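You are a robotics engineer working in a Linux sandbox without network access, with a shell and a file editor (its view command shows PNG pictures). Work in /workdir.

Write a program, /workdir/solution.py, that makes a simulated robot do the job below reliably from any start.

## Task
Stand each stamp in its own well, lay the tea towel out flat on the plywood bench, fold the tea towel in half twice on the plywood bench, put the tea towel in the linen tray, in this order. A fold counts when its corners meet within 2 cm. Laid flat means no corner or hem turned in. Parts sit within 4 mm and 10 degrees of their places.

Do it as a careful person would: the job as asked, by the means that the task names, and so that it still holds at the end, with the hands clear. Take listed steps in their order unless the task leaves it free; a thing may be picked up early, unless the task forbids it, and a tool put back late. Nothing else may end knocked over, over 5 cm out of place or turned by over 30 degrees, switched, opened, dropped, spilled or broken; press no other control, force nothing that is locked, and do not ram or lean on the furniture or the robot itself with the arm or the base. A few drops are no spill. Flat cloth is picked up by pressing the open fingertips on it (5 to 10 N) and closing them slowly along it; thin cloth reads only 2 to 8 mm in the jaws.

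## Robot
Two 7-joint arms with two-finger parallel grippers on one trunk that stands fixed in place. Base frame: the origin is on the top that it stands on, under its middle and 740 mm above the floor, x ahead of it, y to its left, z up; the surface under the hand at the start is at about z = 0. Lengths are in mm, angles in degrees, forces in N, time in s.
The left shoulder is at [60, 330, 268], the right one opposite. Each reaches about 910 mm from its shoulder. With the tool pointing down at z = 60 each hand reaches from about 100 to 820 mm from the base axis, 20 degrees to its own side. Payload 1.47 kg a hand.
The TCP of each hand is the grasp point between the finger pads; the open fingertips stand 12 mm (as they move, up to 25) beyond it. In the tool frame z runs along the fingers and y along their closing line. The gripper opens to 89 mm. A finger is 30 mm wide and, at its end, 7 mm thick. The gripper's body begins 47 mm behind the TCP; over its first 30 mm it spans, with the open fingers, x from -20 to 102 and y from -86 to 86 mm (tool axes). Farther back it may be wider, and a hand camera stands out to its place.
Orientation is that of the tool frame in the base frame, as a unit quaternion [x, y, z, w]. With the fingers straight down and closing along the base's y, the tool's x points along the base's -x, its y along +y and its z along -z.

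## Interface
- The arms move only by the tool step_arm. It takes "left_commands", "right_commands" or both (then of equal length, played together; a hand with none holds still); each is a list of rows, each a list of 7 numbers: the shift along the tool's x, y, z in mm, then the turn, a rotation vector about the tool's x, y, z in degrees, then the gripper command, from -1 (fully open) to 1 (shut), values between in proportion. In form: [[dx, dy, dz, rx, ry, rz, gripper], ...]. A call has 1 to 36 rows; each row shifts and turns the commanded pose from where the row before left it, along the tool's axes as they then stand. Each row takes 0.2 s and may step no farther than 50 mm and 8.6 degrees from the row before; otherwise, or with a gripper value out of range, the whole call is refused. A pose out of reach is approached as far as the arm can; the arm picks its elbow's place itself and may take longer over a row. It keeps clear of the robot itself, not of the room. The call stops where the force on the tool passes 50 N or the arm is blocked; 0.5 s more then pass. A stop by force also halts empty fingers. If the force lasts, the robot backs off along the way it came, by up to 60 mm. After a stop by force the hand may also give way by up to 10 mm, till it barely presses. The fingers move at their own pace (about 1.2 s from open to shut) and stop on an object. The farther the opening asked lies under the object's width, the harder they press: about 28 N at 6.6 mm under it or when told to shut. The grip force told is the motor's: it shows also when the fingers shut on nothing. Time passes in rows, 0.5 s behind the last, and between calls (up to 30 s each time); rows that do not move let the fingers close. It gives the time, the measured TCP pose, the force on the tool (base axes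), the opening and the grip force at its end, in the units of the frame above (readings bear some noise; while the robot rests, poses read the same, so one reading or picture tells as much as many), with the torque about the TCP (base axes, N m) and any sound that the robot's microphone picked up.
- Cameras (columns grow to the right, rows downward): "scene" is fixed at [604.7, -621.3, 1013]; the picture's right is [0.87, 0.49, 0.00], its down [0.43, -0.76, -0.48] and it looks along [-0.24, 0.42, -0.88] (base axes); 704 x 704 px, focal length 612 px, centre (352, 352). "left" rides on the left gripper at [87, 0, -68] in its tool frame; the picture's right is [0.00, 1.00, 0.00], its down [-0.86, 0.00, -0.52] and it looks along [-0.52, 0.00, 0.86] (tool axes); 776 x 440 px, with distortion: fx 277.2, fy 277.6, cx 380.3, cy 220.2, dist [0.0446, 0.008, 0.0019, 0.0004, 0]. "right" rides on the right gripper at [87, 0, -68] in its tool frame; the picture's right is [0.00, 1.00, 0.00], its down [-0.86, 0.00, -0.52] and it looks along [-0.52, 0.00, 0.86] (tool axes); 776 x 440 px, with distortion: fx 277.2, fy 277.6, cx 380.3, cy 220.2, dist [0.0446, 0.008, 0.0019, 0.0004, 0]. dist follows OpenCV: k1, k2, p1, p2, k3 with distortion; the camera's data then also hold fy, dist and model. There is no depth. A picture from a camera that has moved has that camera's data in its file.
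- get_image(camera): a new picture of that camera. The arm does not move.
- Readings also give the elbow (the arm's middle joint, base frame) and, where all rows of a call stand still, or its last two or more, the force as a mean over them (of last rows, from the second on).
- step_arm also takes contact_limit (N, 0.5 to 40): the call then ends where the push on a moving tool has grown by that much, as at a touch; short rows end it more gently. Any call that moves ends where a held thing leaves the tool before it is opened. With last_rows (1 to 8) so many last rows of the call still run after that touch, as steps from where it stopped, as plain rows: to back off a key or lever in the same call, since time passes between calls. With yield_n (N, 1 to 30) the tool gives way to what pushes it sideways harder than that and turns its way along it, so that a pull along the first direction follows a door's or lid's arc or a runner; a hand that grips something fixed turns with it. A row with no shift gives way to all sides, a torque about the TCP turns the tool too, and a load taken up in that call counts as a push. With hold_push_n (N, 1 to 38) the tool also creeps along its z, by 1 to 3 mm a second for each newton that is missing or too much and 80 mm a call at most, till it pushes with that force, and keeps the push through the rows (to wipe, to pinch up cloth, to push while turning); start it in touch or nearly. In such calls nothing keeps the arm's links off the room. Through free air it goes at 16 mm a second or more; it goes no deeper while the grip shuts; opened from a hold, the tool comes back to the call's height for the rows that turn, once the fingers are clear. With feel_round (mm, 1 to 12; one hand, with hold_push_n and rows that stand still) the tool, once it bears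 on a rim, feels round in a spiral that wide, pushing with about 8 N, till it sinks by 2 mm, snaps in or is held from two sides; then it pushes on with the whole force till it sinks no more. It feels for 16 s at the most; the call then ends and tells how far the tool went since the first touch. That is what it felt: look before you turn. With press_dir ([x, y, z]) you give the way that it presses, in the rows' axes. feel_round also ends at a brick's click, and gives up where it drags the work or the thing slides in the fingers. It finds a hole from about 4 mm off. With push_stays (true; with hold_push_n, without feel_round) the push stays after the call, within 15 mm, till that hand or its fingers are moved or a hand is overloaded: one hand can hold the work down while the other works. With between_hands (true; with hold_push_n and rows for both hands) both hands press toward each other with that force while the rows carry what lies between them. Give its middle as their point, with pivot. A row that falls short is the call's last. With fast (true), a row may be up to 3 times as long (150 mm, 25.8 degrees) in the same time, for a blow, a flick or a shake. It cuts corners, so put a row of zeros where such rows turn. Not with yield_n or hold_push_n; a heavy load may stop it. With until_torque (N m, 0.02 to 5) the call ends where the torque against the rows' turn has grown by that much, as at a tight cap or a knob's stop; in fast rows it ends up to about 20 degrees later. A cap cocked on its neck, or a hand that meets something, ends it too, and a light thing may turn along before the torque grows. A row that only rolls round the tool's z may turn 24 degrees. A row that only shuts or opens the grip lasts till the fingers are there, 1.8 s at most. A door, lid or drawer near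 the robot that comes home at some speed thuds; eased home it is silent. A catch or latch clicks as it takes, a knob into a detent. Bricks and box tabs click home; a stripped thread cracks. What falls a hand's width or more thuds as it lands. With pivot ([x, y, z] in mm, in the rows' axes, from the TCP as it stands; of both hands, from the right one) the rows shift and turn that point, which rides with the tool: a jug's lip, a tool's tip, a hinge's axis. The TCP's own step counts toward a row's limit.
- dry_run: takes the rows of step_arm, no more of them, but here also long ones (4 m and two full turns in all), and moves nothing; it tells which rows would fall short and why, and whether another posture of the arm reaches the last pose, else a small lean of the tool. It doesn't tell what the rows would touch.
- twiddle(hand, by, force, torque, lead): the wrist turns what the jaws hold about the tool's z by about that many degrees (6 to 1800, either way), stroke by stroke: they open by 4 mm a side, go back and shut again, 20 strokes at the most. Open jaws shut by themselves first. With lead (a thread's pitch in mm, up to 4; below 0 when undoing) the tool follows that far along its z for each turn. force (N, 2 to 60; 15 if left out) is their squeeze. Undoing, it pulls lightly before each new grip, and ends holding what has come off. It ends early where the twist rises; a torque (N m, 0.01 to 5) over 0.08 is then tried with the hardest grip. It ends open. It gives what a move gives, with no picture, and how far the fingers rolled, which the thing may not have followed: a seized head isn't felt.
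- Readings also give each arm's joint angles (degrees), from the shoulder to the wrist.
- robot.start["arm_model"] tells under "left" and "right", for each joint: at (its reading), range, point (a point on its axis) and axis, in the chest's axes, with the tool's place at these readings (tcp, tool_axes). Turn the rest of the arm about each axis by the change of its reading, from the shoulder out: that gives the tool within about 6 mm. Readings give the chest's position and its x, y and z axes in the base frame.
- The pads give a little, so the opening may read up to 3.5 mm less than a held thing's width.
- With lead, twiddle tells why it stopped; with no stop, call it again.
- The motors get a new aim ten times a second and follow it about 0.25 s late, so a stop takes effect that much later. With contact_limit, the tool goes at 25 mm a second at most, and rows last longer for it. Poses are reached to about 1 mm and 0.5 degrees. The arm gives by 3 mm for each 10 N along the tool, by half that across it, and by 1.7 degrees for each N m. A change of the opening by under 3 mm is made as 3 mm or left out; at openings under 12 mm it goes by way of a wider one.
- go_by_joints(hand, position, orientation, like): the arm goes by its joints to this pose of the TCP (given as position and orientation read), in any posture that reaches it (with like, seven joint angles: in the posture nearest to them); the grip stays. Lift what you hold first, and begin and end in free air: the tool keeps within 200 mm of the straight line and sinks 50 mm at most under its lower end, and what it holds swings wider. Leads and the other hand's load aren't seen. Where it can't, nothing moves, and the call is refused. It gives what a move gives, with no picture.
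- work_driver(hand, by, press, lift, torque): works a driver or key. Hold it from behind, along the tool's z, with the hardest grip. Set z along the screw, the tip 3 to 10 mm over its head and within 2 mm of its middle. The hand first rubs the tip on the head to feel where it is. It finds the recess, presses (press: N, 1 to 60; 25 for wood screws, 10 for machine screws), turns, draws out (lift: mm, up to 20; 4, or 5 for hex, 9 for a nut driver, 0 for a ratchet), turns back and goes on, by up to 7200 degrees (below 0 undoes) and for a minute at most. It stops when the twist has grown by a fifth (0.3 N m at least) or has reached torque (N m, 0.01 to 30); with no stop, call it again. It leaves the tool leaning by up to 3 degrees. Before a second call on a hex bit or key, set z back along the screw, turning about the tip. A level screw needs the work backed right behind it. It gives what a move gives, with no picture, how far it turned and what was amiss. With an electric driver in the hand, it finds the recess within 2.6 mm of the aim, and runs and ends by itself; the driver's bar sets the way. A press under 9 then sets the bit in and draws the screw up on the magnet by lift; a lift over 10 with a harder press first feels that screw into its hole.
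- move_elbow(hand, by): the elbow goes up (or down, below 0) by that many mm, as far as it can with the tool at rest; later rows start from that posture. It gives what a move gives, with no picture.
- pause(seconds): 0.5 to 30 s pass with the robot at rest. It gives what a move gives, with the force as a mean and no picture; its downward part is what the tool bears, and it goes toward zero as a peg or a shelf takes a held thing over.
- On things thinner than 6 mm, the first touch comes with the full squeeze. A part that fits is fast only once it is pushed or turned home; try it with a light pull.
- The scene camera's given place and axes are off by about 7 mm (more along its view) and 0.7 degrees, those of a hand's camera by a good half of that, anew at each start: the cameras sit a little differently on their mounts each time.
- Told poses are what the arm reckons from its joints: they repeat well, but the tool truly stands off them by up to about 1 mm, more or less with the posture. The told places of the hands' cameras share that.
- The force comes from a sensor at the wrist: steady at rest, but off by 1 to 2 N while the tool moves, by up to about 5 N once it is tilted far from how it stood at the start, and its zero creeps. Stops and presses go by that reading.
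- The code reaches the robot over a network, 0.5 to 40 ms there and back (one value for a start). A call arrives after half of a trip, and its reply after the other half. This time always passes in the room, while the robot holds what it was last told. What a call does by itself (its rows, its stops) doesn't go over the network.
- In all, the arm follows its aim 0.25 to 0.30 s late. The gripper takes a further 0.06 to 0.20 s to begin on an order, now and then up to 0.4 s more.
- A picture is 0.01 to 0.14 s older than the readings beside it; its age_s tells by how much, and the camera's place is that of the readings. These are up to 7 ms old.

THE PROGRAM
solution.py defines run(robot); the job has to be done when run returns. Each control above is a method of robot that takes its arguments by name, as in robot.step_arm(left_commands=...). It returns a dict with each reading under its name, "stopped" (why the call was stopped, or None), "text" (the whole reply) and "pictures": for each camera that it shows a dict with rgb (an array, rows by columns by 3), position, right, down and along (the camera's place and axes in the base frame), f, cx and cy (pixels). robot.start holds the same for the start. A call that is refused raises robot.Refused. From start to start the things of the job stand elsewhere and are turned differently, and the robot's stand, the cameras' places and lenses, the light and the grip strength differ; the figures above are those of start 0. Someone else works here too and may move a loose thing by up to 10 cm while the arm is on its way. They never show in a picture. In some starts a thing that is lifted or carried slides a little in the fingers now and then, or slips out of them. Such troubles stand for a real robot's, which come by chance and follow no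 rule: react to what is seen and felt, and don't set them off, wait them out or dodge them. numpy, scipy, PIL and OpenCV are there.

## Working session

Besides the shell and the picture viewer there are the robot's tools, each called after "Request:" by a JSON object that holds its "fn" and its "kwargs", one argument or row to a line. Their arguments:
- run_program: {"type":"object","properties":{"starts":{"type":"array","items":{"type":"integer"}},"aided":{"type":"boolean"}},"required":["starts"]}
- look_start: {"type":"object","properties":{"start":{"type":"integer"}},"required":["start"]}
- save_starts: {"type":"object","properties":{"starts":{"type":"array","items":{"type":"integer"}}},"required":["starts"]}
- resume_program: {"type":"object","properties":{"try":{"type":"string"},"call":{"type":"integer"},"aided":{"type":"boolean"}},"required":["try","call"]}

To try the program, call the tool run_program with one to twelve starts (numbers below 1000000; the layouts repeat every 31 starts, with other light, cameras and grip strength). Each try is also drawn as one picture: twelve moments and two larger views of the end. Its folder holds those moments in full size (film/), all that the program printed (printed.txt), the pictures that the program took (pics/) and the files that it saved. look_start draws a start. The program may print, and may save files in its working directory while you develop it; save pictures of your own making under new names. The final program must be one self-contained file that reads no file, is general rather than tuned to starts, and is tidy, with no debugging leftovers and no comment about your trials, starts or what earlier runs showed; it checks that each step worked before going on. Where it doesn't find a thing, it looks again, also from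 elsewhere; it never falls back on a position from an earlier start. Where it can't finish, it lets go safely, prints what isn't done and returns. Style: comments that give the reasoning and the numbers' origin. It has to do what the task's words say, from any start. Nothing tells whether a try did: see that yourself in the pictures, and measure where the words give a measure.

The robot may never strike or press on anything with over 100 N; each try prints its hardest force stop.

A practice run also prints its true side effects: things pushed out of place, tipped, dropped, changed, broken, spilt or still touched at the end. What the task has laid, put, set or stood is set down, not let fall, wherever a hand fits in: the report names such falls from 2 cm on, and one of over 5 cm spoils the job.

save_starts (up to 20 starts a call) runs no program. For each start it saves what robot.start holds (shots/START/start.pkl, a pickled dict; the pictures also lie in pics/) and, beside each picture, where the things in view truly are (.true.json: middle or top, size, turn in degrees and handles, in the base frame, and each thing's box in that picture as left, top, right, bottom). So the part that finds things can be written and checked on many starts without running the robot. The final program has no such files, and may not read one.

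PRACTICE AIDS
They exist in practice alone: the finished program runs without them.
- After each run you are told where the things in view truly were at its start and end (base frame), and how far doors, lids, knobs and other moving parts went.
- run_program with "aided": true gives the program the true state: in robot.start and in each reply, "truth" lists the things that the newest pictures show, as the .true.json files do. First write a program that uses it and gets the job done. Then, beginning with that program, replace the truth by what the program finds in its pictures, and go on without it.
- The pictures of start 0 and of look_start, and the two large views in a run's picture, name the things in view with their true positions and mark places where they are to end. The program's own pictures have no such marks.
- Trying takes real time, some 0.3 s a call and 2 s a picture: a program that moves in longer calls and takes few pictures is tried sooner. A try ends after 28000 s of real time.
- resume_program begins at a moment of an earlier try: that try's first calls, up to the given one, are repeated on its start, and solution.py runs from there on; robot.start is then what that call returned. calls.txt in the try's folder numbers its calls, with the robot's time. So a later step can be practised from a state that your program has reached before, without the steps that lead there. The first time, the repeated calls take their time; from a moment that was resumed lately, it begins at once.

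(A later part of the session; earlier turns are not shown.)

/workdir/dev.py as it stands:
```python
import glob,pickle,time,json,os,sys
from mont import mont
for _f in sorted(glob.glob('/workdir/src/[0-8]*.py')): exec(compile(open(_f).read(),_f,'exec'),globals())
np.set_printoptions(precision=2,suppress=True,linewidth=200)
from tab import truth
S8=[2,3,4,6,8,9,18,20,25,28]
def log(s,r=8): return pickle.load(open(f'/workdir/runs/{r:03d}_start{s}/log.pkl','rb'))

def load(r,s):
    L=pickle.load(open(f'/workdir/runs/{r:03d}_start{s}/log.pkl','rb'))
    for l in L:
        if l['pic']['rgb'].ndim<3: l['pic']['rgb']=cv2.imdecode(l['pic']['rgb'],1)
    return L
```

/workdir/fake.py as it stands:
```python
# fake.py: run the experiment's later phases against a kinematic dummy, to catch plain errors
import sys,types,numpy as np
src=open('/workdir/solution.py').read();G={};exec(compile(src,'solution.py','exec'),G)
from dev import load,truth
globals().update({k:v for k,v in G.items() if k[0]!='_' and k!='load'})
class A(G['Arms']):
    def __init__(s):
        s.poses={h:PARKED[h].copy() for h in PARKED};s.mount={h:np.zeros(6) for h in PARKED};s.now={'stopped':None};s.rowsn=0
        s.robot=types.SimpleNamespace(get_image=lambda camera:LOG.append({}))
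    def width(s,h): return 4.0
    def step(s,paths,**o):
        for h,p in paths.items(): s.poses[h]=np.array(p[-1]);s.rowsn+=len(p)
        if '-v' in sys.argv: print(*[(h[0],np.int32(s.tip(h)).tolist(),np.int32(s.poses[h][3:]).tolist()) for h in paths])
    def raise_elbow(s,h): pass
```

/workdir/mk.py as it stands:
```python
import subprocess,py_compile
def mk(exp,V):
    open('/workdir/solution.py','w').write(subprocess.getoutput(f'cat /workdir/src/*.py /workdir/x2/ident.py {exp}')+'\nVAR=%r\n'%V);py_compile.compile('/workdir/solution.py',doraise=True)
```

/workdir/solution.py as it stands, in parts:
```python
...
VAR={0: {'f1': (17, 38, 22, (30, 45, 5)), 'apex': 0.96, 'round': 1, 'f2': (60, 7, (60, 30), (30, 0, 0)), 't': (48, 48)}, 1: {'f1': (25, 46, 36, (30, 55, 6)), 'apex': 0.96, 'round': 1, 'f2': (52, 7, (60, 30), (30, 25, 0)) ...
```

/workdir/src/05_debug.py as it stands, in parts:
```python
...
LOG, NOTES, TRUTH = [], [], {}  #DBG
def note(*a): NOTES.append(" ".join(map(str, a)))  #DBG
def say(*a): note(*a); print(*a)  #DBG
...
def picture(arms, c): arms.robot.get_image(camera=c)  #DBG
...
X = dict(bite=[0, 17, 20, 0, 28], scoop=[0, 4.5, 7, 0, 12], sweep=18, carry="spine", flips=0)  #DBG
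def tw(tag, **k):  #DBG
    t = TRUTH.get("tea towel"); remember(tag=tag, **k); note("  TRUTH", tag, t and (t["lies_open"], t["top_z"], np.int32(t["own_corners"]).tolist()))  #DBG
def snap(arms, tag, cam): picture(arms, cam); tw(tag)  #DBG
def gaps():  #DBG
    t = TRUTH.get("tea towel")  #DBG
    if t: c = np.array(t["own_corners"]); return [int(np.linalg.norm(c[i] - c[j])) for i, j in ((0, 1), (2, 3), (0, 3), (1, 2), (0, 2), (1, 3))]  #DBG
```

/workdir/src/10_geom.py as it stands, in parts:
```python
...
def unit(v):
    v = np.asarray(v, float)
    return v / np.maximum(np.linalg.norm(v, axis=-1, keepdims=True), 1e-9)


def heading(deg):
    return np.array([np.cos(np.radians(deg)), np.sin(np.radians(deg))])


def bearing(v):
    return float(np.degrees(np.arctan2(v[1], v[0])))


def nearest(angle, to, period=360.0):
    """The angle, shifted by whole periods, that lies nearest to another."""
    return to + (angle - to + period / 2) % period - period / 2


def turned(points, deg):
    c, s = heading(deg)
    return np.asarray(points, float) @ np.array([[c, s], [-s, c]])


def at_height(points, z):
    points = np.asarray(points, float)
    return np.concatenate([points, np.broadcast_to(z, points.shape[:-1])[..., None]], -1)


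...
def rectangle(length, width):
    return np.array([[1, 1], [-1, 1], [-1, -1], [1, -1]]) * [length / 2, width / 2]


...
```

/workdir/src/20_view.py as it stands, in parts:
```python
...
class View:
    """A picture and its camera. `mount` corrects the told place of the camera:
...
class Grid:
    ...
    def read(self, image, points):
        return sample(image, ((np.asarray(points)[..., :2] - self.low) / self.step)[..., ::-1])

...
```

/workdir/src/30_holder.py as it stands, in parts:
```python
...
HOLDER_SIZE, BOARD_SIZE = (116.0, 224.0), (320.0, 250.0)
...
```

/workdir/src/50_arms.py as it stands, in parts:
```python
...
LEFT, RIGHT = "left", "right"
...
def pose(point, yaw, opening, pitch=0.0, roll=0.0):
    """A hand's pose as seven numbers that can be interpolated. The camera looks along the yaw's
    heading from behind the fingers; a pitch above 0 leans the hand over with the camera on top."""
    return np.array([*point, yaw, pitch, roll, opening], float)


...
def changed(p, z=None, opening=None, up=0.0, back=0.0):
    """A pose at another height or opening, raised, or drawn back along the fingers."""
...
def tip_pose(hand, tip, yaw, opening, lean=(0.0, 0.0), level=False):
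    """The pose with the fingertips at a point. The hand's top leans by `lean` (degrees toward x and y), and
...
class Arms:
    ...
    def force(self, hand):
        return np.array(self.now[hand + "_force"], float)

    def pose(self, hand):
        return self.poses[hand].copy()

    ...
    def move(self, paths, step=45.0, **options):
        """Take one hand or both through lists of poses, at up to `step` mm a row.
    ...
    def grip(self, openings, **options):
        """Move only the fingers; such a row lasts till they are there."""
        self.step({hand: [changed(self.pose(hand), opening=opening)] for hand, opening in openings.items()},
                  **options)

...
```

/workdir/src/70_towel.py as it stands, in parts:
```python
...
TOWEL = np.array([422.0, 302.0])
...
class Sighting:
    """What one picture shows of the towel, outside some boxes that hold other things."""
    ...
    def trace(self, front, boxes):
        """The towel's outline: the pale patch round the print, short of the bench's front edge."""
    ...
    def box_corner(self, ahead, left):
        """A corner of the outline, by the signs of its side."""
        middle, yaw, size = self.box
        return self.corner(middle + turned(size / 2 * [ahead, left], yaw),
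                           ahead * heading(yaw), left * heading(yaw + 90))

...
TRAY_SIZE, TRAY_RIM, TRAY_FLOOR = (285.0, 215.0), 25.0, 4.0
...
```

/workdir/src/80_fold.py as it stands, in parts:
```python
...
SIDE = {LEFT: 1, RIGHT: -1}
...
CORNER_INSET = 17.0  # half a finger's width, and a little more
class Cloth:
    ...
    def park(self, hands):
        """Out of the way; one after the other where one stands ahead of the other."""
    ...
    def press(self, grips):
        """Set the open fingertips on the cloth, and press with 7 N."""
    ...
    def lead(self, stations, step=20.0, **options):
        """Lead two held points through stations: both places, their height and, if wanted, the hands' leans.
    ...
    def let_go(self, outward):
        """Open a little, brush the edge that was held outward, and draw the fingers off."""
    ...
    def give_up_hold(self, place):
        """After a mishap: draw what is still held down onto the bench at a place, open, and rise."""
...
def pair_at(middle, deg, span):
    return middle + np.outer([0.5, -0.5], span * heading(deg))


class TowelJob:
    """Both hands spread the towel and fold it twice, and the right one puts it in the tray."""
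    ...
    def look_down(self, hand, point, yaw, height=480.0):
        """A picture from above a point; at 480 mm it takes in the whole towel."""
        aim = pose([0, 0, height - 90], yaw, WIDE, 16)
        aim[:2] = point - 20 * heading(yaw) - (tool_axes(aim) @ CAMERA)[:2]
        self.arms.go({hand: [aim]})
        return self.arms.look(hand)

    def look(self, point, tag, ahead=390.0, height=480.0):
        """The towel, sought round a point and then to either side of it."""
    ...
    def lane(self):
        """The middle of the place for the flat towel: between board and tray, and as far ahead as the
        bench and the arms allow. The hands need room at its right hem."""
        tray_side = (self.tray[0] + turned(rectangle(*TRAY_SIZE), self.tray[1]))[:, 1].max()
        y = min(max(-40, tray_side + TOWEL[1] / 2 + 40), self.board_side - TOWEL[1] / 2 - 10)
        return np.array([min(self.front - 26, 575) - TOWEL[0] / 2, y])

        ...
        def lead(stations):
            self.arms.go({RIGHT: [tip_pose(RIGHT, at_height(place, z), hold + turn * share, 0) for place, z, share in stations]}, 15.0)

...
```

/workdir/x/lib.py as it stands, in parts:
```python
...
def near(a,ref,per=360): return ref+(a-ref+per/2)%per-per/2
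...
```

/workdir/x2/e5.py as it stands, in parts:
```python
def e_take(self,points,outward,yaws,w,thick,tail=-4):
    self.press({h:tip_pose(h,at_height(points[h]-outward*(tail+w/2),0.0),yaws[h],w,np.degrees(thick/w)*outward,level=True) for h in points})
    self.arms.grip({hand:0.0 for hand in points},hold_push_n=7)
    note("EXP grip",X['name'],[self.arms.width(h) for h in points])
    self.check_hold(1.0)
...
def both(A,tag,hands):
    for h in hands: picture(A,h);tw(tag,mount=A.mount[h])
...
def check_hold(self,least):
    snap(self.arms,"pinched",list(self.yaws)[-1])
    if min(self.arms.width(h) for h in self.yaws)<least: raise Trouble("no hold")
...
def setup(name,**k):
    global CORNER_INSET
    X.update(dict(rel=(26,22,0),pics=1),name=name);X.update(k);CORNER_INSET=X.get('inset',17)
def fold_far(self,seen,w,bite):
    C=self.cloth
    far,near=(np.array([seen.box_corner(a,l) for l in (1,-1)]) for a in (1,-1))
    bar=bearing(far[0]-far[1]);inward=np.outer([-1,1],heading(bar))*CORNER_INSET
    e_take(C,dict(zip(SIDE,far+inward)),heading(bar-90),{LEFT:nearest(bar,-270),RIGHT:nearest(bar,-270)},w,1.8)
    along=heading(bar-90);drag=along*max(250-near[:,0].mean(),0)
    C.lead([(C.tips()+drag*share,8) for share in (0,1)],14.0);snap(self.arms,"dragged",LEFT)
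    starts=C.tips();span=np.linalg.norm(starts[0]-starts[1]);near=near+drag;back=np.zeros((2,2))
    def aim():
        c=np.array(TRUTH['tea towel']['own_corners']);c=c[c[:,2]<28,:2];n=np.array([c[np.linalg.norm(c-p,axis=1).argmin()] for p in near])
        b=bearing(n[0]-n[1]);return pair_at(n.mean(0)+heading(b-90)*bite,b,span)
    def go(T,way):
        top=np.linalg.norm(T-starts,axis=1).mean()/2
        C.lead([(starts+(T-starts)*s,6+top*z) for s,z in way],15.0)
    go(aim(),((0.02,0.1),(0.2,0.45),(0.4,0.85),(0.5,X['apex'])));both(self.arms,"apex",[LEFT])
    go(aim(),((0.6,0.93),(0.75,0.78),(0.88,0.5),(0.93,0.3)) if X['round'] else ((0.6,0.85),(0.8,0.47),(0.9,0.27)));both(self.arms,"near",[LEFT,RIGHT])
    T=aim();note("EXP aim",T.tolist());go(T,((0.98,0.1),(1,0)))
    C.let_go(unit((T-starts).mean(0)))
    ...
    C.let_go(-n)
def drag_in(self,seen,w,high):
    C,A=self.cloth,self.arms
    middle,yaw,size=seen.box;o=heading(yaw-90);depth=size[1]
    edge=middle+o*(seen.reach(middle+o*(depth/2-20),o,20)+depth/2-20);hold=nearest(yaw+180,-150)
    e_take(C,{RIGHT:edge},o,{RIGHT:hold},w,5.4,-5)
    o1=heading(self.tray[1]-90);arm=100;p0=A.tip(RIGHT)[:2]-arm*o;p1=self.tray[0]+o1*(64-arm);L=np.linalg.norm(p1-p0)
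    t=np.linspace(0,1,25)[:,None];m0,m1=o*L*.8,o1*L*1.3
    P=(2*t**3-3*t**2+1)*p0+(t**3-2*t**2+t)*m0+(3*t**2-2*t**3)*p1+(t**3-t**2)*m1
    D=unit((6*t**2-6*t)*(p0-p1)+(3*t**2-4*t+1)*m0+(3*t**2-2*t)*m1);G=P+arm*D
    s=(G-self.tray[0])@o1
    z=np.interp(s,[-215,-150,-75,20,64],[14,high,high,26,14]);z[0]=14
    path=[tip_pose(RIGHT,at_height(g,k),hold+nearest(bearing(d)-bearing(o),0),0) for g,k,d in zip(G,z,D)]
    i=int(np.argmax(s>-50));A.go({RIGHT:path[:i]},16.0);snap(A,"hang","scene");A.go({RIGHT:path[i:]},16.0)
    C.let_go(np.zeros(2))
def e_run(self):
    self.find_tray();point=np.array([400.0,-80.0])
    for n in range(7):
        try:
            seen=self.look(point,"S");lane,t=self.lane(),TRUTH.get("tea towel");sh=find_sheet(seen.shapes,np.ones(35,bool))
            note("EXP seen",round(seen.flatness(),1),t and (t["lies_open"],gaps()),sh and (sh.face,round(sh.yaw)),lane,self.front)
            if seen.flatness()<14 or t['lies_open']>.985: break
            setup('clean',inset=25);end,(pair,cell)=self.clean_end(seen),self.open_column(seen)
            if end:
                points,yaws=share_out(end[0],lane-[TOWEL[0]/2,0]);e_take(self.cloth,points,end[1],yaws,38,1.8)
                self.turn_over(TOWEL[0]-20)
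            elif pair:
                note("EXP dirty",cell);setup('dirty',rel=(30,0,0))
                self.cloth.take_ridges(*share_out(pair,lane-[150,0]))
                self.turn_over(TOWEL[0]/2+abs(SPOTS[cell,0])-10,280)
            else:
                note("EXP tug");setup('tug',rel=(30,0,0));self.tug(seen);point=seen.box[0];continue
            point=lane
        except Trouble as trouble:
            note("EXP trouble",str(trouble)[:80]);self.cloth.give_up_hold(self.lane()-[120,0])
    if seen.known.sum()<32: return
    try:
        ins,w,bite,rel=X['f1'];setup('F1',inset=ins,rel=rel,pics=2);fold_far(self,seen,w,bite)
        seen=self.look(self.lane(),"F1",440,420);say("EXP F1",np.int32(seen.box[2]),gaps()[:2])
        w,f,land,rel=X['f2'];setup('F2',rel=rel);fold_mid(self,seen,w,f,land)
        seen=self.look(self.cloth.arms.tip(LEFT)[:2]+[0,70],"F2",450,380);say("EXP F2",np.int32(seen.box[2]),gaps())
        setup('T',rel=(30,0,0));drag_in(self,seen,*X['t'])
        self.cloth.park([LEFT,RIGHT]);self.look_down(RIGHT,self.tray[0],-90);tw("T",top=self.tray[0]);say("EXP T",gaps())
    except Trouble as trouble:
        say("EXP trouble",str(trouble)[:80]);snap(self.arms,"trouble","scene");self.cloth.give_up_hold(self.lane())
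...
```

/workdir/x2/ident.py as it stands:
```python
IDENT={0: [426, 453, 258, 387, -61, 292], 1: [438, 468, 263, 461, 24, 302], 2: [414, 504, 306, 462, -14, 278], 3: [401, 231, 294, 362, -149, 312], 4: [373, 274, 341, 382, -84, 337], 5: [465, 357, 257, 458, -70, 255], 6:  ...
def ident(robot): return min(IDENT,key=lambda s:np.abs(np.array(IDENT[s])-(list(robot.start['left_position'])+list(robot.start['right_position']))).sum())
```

```bash
cd /workdir && python - <<'E'
import pickle,glob,re
I={}
for d in glob.glob('shots/*'):
    s=int(d.split('/')[1]);st=pickle.load(open(d+'/start.pkl','rb'));I[s]=[round(float(v)) for v in list(st['left_position'])[:2]+list(st['pictures']['scene']['position'])]
open('x2/ident.py','w').write('\nIDENT=%r\ndef ident(robot): return min(IDENT,key=lambda s:np.abs(np.array(IDENT[s])-(list(robot.start["left_position"])[:2]+list(robot.start["pictures"]["scene"]["position"]))).sum())\n'%I)
print(I[0],I[31],I[18],I[49])
E
python - <<'E'
s=open('/workdir/x2/e5.py').read()
head=s[:s.index('def fold_far')];drag=s[s.index('def drag_in'):s.index('def e_run')];run=s[s.index('def e_run'):]
mid='''def e_lane(self):
    tray_side=(self.tray[0]+turned(rectangle(*TRAY_SIZE),self.tray[1]))[:,1].max()
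    return np.array([min(self.front-30,610)-215,min(max(-25,tray_side+TOWEL[1]/2+40),self.board_side-TOWEL[1]/2-14)])
TowelJob.lane=e_lane
def corners4(seen): return (np.array([seen.box_corner(a,l) for l in (1,-1)]) for a in (1,-1))
def own(): return np.array(TRUTH['tea towel']['own_corners'])
def square(self,seen,pull,f):
    C,A=self.cloth,self.arms;far,near=corners4(seen)
    k=int(np.linalg.norm(far[0]-near[1])>np.linalg.norm(far[1]-near[0]));a,b=far[k],near[1-k];d=unit(a-b);ha,hb=[(LEFT,RIGHT),(RIGHT,LEFT)][k]
    pa,pb=a-55*d,b+65*d
    C.press({ha:tip_pose(ha,at_height(pa,1.0),-270,0),hb:tip_pose(hb,at_height(pb,1.0),-270,0)})
    n=int(pull/5);p0={h:A.pose(h) for h in (ha,hb)}
    for part in (range(1,n//2+1),range(n//2+1,n+1),[n]*20):
        A.step({ha:[p0[ha]+[*d*1.0*i,0,0,0,0,0] for i in part],hb:[p0[hb]-[*d*4.0*i,0,0,0,0,0] for i in part]},hold_push_n=f)
        note("EXP pull",A.force(ha)[:2]@d,A.force(hb)[:2]@d,A.force(ha)[2])
    picture(A,"scene");tw("pulled");note("EXP pulled",gaps())
    A.move({h:[changed(A.pose(h),up=30)] for h in (ha,hb)},10.0);C.yaws={}
def fold_near(self,seen,w,bite,low,lean):
    C=self.cloth;far,near=corners4(seen)
    bar=bearing(near[0]-near[1]);inward=np.outer([-1,1],heading(bar))*CORNER_INSET
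    e_take(C,dict(zip(SIDE,near+inward)),heading(bar+90),{LEFT:nearest(bar,-270),RIGHT:nearest(bar,-270)},w,1.8,X['tail'])
    starts=C.tips();span=np.linalg.norm(starts[0]-starts[1]);along=heading(bar-90)
    def aim():
        c=own();c=c[c[:,2]<28,:2];n=np.array([c[np.linalg.norm(c-p,axis=1).argmin()] for p in far])
        b=bearing(n[0]-n[1]);return pair_at(n.mean(0)-heading(b-90)*bite,b,span)
    def go(T,way):
        top=np.linalg.norm(T-starts,axis=1).mean()/2
        C.lead([(starts+(T-starts)*s,low+top*z,np.array([along*lean*max(0,2*s-1)]*2)) for s,z in way],18.0)
    go(aim(),((0.02,0.1),(0.2,0.45),(0.4,0.85),(0.5,0.94)));both(self.arms,"apex",[LEFT])
    go(aim(),((0.6,0.87),(0.8,0.5),(0.9,0.29)));both(self.arms,"near",[LEFT,RIGHT])
    T=aim();note("EXP aim",T.tolist());go(T,((0.98,0.1),(1,0)))
    C.let_go(along)
def fold_mid(self,seen,w,how,dz,lean):
    C,A=self.cloth,self.arms;far,near=corners4(seen)
    c=own()[:,:2];c=c[np.argsort(-c[:,1])];true=np.array([c[:2].mean(0),c[2:].mean(0)])
    a,b=true.mean(0),near.mean(0);square_way=heading(bearing(true[0]-true[1])-90);along=unit(0.7*square_way+0.3*unit(a-b))
    depth=(a-b)@along;half=np.linalg.norm(true[0]-true[1])/2;d=bearing(along);b=a-along*depth
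    note("EXP mid",far.tolist(),near.tolist(),true.tolist(),b-near.mean(0))
    inset=22+max(abs((c[0]-c[1]+c[2]-c[3])@along)/4,0)*0
    pts={LEFT:a-24*along,RIGHT:b+22*along};tilt=np.array([along,-along])*(6 if how=='edge' else 0)
    yaws={LEFT:nearest(d+180,-180),RIGHT:nearest(d,0) if how=='move' else nearest(d+180,-180)}
    C.press({h:tip_pose(h,at_height(pts[h],0.0),yaws[h],w,tilt[i],level=True) for i,h in enumerate(pts)})
    A.grip({h:0.0 for h in pts},hold_push_n=7);note("EXP grip",X['name'],[A.width(h) for h in pts]);C.check_hold(1.0)
    tips=C.tips();span=np.linalg.norm(tips[0]-tips[1]);hang=half-w/2;top=hang+45
    C.lead([(tips,20,tilt),(tips,hang*.7,tilt),(tips,top,tilt)],16.0);snap(A,"raised",RIGHT)
    side=(self.tray[0]+turned(rectangle(*TRAY_SIZE),self.tray[1]))[:,1].max()
    if how=='move':
        y=max(side+50,-190);x=np.clip(self.tray[0][0]-(y-self.tray[0][1])*np.tan(np.radians(self.tray[1]))*.8,340,self.front-170);end=np.array([x,y])
        yaw=np.clip(bearing(end-self.tray[0])-90,-18,18);n=heading(yaw+90);run=min(270,self.board_side-40-y)
        C.lead([(pair_at(end+n*run,yaw,span),top),(pair_at(end+n*run,yaw,span),hang+dz+10)],20.0);snap(A,"hang","scene")
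        k=(run-120)/150
        C.lead([(pair_at(end+n*back,yaw,span),z) for back,z in ((run-10,hang+dz),(120+80*k,hang+dz-4),(120,hang+dz-24))],14.0);snap(A,"trail",RIGHT)
        C.lead([(pair_at(end+n*back,yaw,span),z) for back,z in ((70,hang-50),(35,36),(15,16),(0,11))],14.0)
        C.let_go(-n)
    else:
        y=min(-30,self.board_side-130);mid=tips.mean(0);out=np.array([self.front+40,y])
        C.lead([(pair_at(mid+(out-mid)*s,d+(90-d)*s,span),top,turned(tilt,(90-d)*s)) for s in (0.25,0.5,0.75,1)],25.0)
        tilt=turned(tilt,90-d);snap(A,"hang","scene");way=hang+30
        C.lead([(pair_at([self.front-back,y],90,span),z,tilt+[-lean*l,0]) for back,z,l in ((-40,hang-dz,0),(20,hang-dz-10,.5),(70,hang-dz-25,1))],14.0);snap(A,"trail","scene")
        C.lead([(pair_at([self.front-back,y],90,span),z,tilt+[-lean,0]) for back,z in ((way-40,30),(way-10,16),(way+10,11))],14.0)
        C.let_go(heading(180))
'''
drag=drag.replace("middle,yaw,size=seen.box;o=heading(yaw-90);depth=size[1]","middle,yaw,size=seen.box;e=X['f2'][1]=='edge';o=heading(yaw-90-90*e);depth=size[1-e]").replace("hold=nearest(yaw+180,-150)","hold=nearest(bearing(o)-90,-220)")
drag=drag.replace("    path=[","    turn=np.unwrap(np.radians([bearing(o)]+[bearing(d) for d in D]));turn=np.degrees(turn[1:]-turn[0])\n    path=[").replace("hold+nearest(bearing(d)-bearing(o),0),0) for g,k,d in zip(G,z,D)","hold+d,0) for g,k,d in zip(G,z,turn)")
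run=run[:run.index("    if seen.known.sum()<32")]+'''    if TRUTH['tea towel']['lies_open']<.97: return
    try:
        if X['sq']:
            say("EXP flat",gaps());square(self,seen,*X['sq']);seen=self.look(self.lane(),"Q");say("EXP squared",gaps())
        w,tail,bite,low,lean,rel=X['f1'];setup('F1',inset=20,rel=rel,pics=2,tail=tail);fold_near(self,seen,w,bite,low,lean)
        seen=self.look(self.lane(),"F1",self.lane()[0]+110,420);say("EXP F1",np.int32(seen.box[2]),gaps()[:2])
        setup('F2',rel=X['f2'][4]);fold_mid(self,seen,*X['f2'][:4]);p=self.cloth.tips().mean(0)+([0,70] if X['f2'][1]=='move' else [70,0])
        seen=self.look(p,"F2",p[0],380);say("EXP F2",np.int32(seen.box[2]),gaps())
        setup('T',rel=(30,0,0));drag_in(self,seen,*X['t'])
        self.cloth.park([RIGHT]);self.look_down(RIGHT,self.tray[0],-90);tw("T",top=self.tray[0]);say("EXP T",gaps())
    except Trouble as trouble:
        say("EXP trouble",str(trouble)[:80]);snap(self.arms,"trouble","scene");self.cloth.give_up_hold(self.lane())
TowelJob.run=e_run
'''
open('/workdir/x2/e6.py','w').write(head+mid+drag+run)
E
cat > m6.py <<'E'
from mk import mk
L=[0,1,5,18,22,26,30,31,32,36,49,57];V={}
for i,s in enumerate(L):
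    V[s]=dict(sq=[None,(30,10),(60,14),(60,25)][i%4] if i<8 else None,
      f1=[(38,-4,17,11,0,(24,0,0)),(38,-4,17,11,0,(24,18,0)),(30,-8,15,8,0,(28,20,0))][i%3],
      f2=[(68,'move',14,0,(30,0,0)),(68,'edge',35,0,(30,0,0)),(68,'move',6,0,(30,25,0)),(68,'edge',35,25,(30,25,0))][(i+i//4)%4],t=([60,68][i%2],[44,56][i//6]))
mk('x2/e6.py',V);print(L)
E
python m6.py; cat > f1.py <<'E'
from fake import *
a=A();T=TowelJob(a,[(np.array([406,305.]),0.0,BOARD_SIZE),(np.array([336,305.]),0.0,HOLDER_SIZE)]);T.tray=(np.array([386,-426.]),21,TRAY_SIZE);T.front=655
A.force=lambda s,h:np.zeros(3)
L=load(16,1);X.update(VAR[1]);LOG.append({})
def seen(tag):
    l=[l for l in L if l.get('tag')==tag][-1];TRUTH.update(l['truth']);return Sighting(View(l['pic'],l['mount']),T.boxes).trace(655,T.boxes+[T.tray])
square(T,seen('S'),60,10);print()
G['setup']('F1',inset=20,rel=(30,45,5),tail=-4);fold_near(T,seen('S'),38,17,11,0);print()
fold_mid(T,seen('F1'),68,'move',14,0);print()
fold_mid(T,seen('F1'),68,'edge',35,25);print()
s=seen('F1');s.box=(np.array([550,-30.]),0,np.array([160,215.]));s.reach=lambda *a:20;drag_in(T,s,48,50)
E
python f1.py -v
```

```text
[426, 453, 605, -621, 1013] [429, 318, 938, -674, 719] [360, 510, 1007, 449, 677] [414, 464, 1048, 338, 1222]
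[0, 1, 5, 18, 22, 26, 30, 31, 32, 36, 49, 57]
('l', [197, 108, 31], [-270, 0, 0, 0])
('r', [534, -108, 31], [-270, 0, 0, 0])
('r', [534, -108, 3], [-270, 0, 0, 0]) ('l', [197, 108, 3], [-270, 0, 0, 0])
('r', [534, -108, 3], [-270, 0, 0, 0]) ('l', [197, 108, 3], [-270, 0, 0, 0])
('r', [539, -111, 3], [-270, 0, 0, 0]) ('l', [176, 121, 3], [-270, 0, 0, 0])
('r', [545, -114, 3], [-270, 0, 0, 0]) ('l', [156, 134, 3], [-270, 0, 0, 0])
('r', [545, -114, 3], [-270, 0, 0, 0]) ('l', [156, 134, 3], [-270, 0, 0, 0])
('r', [545, -114, 33], [-270, 0, 0, 0]) ('l', [156, 134, 33], [-270, 0, 0, 0])

('l', [400, 220, 275], [-240, 0, 0, 89]) ('r', [380, -430, 355], [-200, 0, 0, 89])
('l', [157, 123, 31], [-268, -5, -2, 38])
('r', [164, -143, 32], [-268, 8, -2, 38])
('l', [157, 123, 3], [-268, -5, -2, 38]) ('r', [164, -143, 4], [-268, 8, -2, 38])
('l', [157, 123, 3], [-268, -5, -2, 38]) ('r', [164, -143, 4], [-268, 8, -2, 38])
('l', [157, 123, 3], [-268, -5, -2, 0]) ('r', [164, -143, 4], [-268, 8, -2, 0])
('l', [358, 139, 199], [-268, 0, 0, 0]) ('r', [363, -127, 199], [-269, 0, 0, 0])
('l', [519, 152, 69], [-268, 0, 0, 0]) ('r', [523, -115, 69], [-269, 0, 0, 0])
('l', [559, 155, 11], [-268, 0, 0, 0]) ('r', [563, -111, 11], [-269, 0, 0, 0])
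('l', [559, 155, 11], [-268, 0, 0, 30]) ('r', [563, -111, 11], [-269, 0, 0, 30])
('l', [604, 156, 46], [-268, 0, 0, 30]) ('r', [608, -110, 46], [-269, 0, 0, 30])

('l', [400, 220, 275], [-240, 0, 0, 89]) ('r', [380, -430, 355], [-200, 0, 0, 89])
('r', [397, 35, 30], [-4, 0, 0, 68])
('l', [563, 21, 30], [-184, 0, 0, 68])
('l', [563, 21, 2], [-184, 0, 0, 68]) ('r', [397, 35, 2], [-4, 0, 0, 68])
('l', [563, 21, 2], [-184, 0, 0, 68]) ('r', [397, 35, 2], [-4, 0, 0, 68])
('l', [563, 21, 2], [-184, 0, 0, 0]) ('r', [397, 35, 2], [-4, 0, 0, 0])
('l', [563, 21, 163], [-184, 0, 0, 0]) ('r', [397, 35, 163], [-4, 0, 0, 0])
('l', [370, 90, 142], [-168, 0, 0, 0]) ('r', [206, 59, 142], [11, 0, 0, 0])
('l', [398, -56, 108], [-168, 0, 0, 0]) ('r', [235, -88, 108], [11, 0, 0, 0])
('l', [421, -174, 11], [-168, 0, 0, 0]) ('r', [258, -205, 12], [11, 3, 0, 0])
('l', [421, -174, 11], [-168, 0, 0, 30]) ('r', [258, -205, 12], [11, 3, 0, 30])
('l', [430, -218, 46], [-168, 0, 0, 30]) ('r', [266, -250, 47], [11, 3, 0, 30])

('l', [400, 220, 275], [-240, 0, 0, 89])
('r', [380, -430, 355], [-200, 0, 0, 89])
('r', [397, 35, 31], [-184, 6, 0, 68])
('l', [563, 21, 31], [-184, -5, 0, 68])
('l', [563, 21, 3], [-184, -5, 0, 68]) ('r', [397, 35, 3], [-184, 6, 0, 68])
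('l', [563, 21, 3], [-184, -5, 0, 68]) ('r', [397, 35, 3], [-184, 6, 0, 68])
('l', [563, 21, 3], [-184, -5, 0, 0]) ('r', [397, 35, 3], [-184, 6, 0, 0])
('l', [563, 21, 165], [-184, -5, 0, 0]) ('r', [397, 35, 165], [-184, 6, 0, 0])
('l', [695, 53, 165], [-90, -5, 0, 0]) ('r', [695, -113, 165], [-90, 6, 0, 0])
('l', [585, 53, 59], [-91, -5, 25, 0]) ('r', [584, -113, 59], [-88, 5, 25, 0])
('l', [496, 53, 12], [-91, -5, 25, 0]) ('r', [496, -113, 12], [-88, 5, 25, 0])
('l', [496, 53, 12], [-91, -5, 25, 30]) ('r', [496, -113, 12], [-88, 5, 25, 30])
('l', [451, 53, 47], [-91, -5, 25, 30]) ('r', [451, -113, 47], [-88, 5, 25, 30])

('l', [400, 220, 275], [-240, 0, 0, 89])
('r', [489, -30, 30], [-270, 0, -6, 48])
('r', [489, -30, 1], [-270, 0, -6, 48])
('r', [489, -30, 1], [-270, 0, -6, 48])
('r', [489, -30, 1], [-270, 0, -6, 0])
('r', [341, -339, 50], [-195, 0, 0, 0])
('r', [348, -384, 44], [-186, 0, 0, 0])
('r', [408, -485, 14], [-158, 0, 0, 0])
('r', [408, -485, 14], [-158, 0, 0, 30])
('r', [408, -485, 49], [-158, 0, 0, 30])
```

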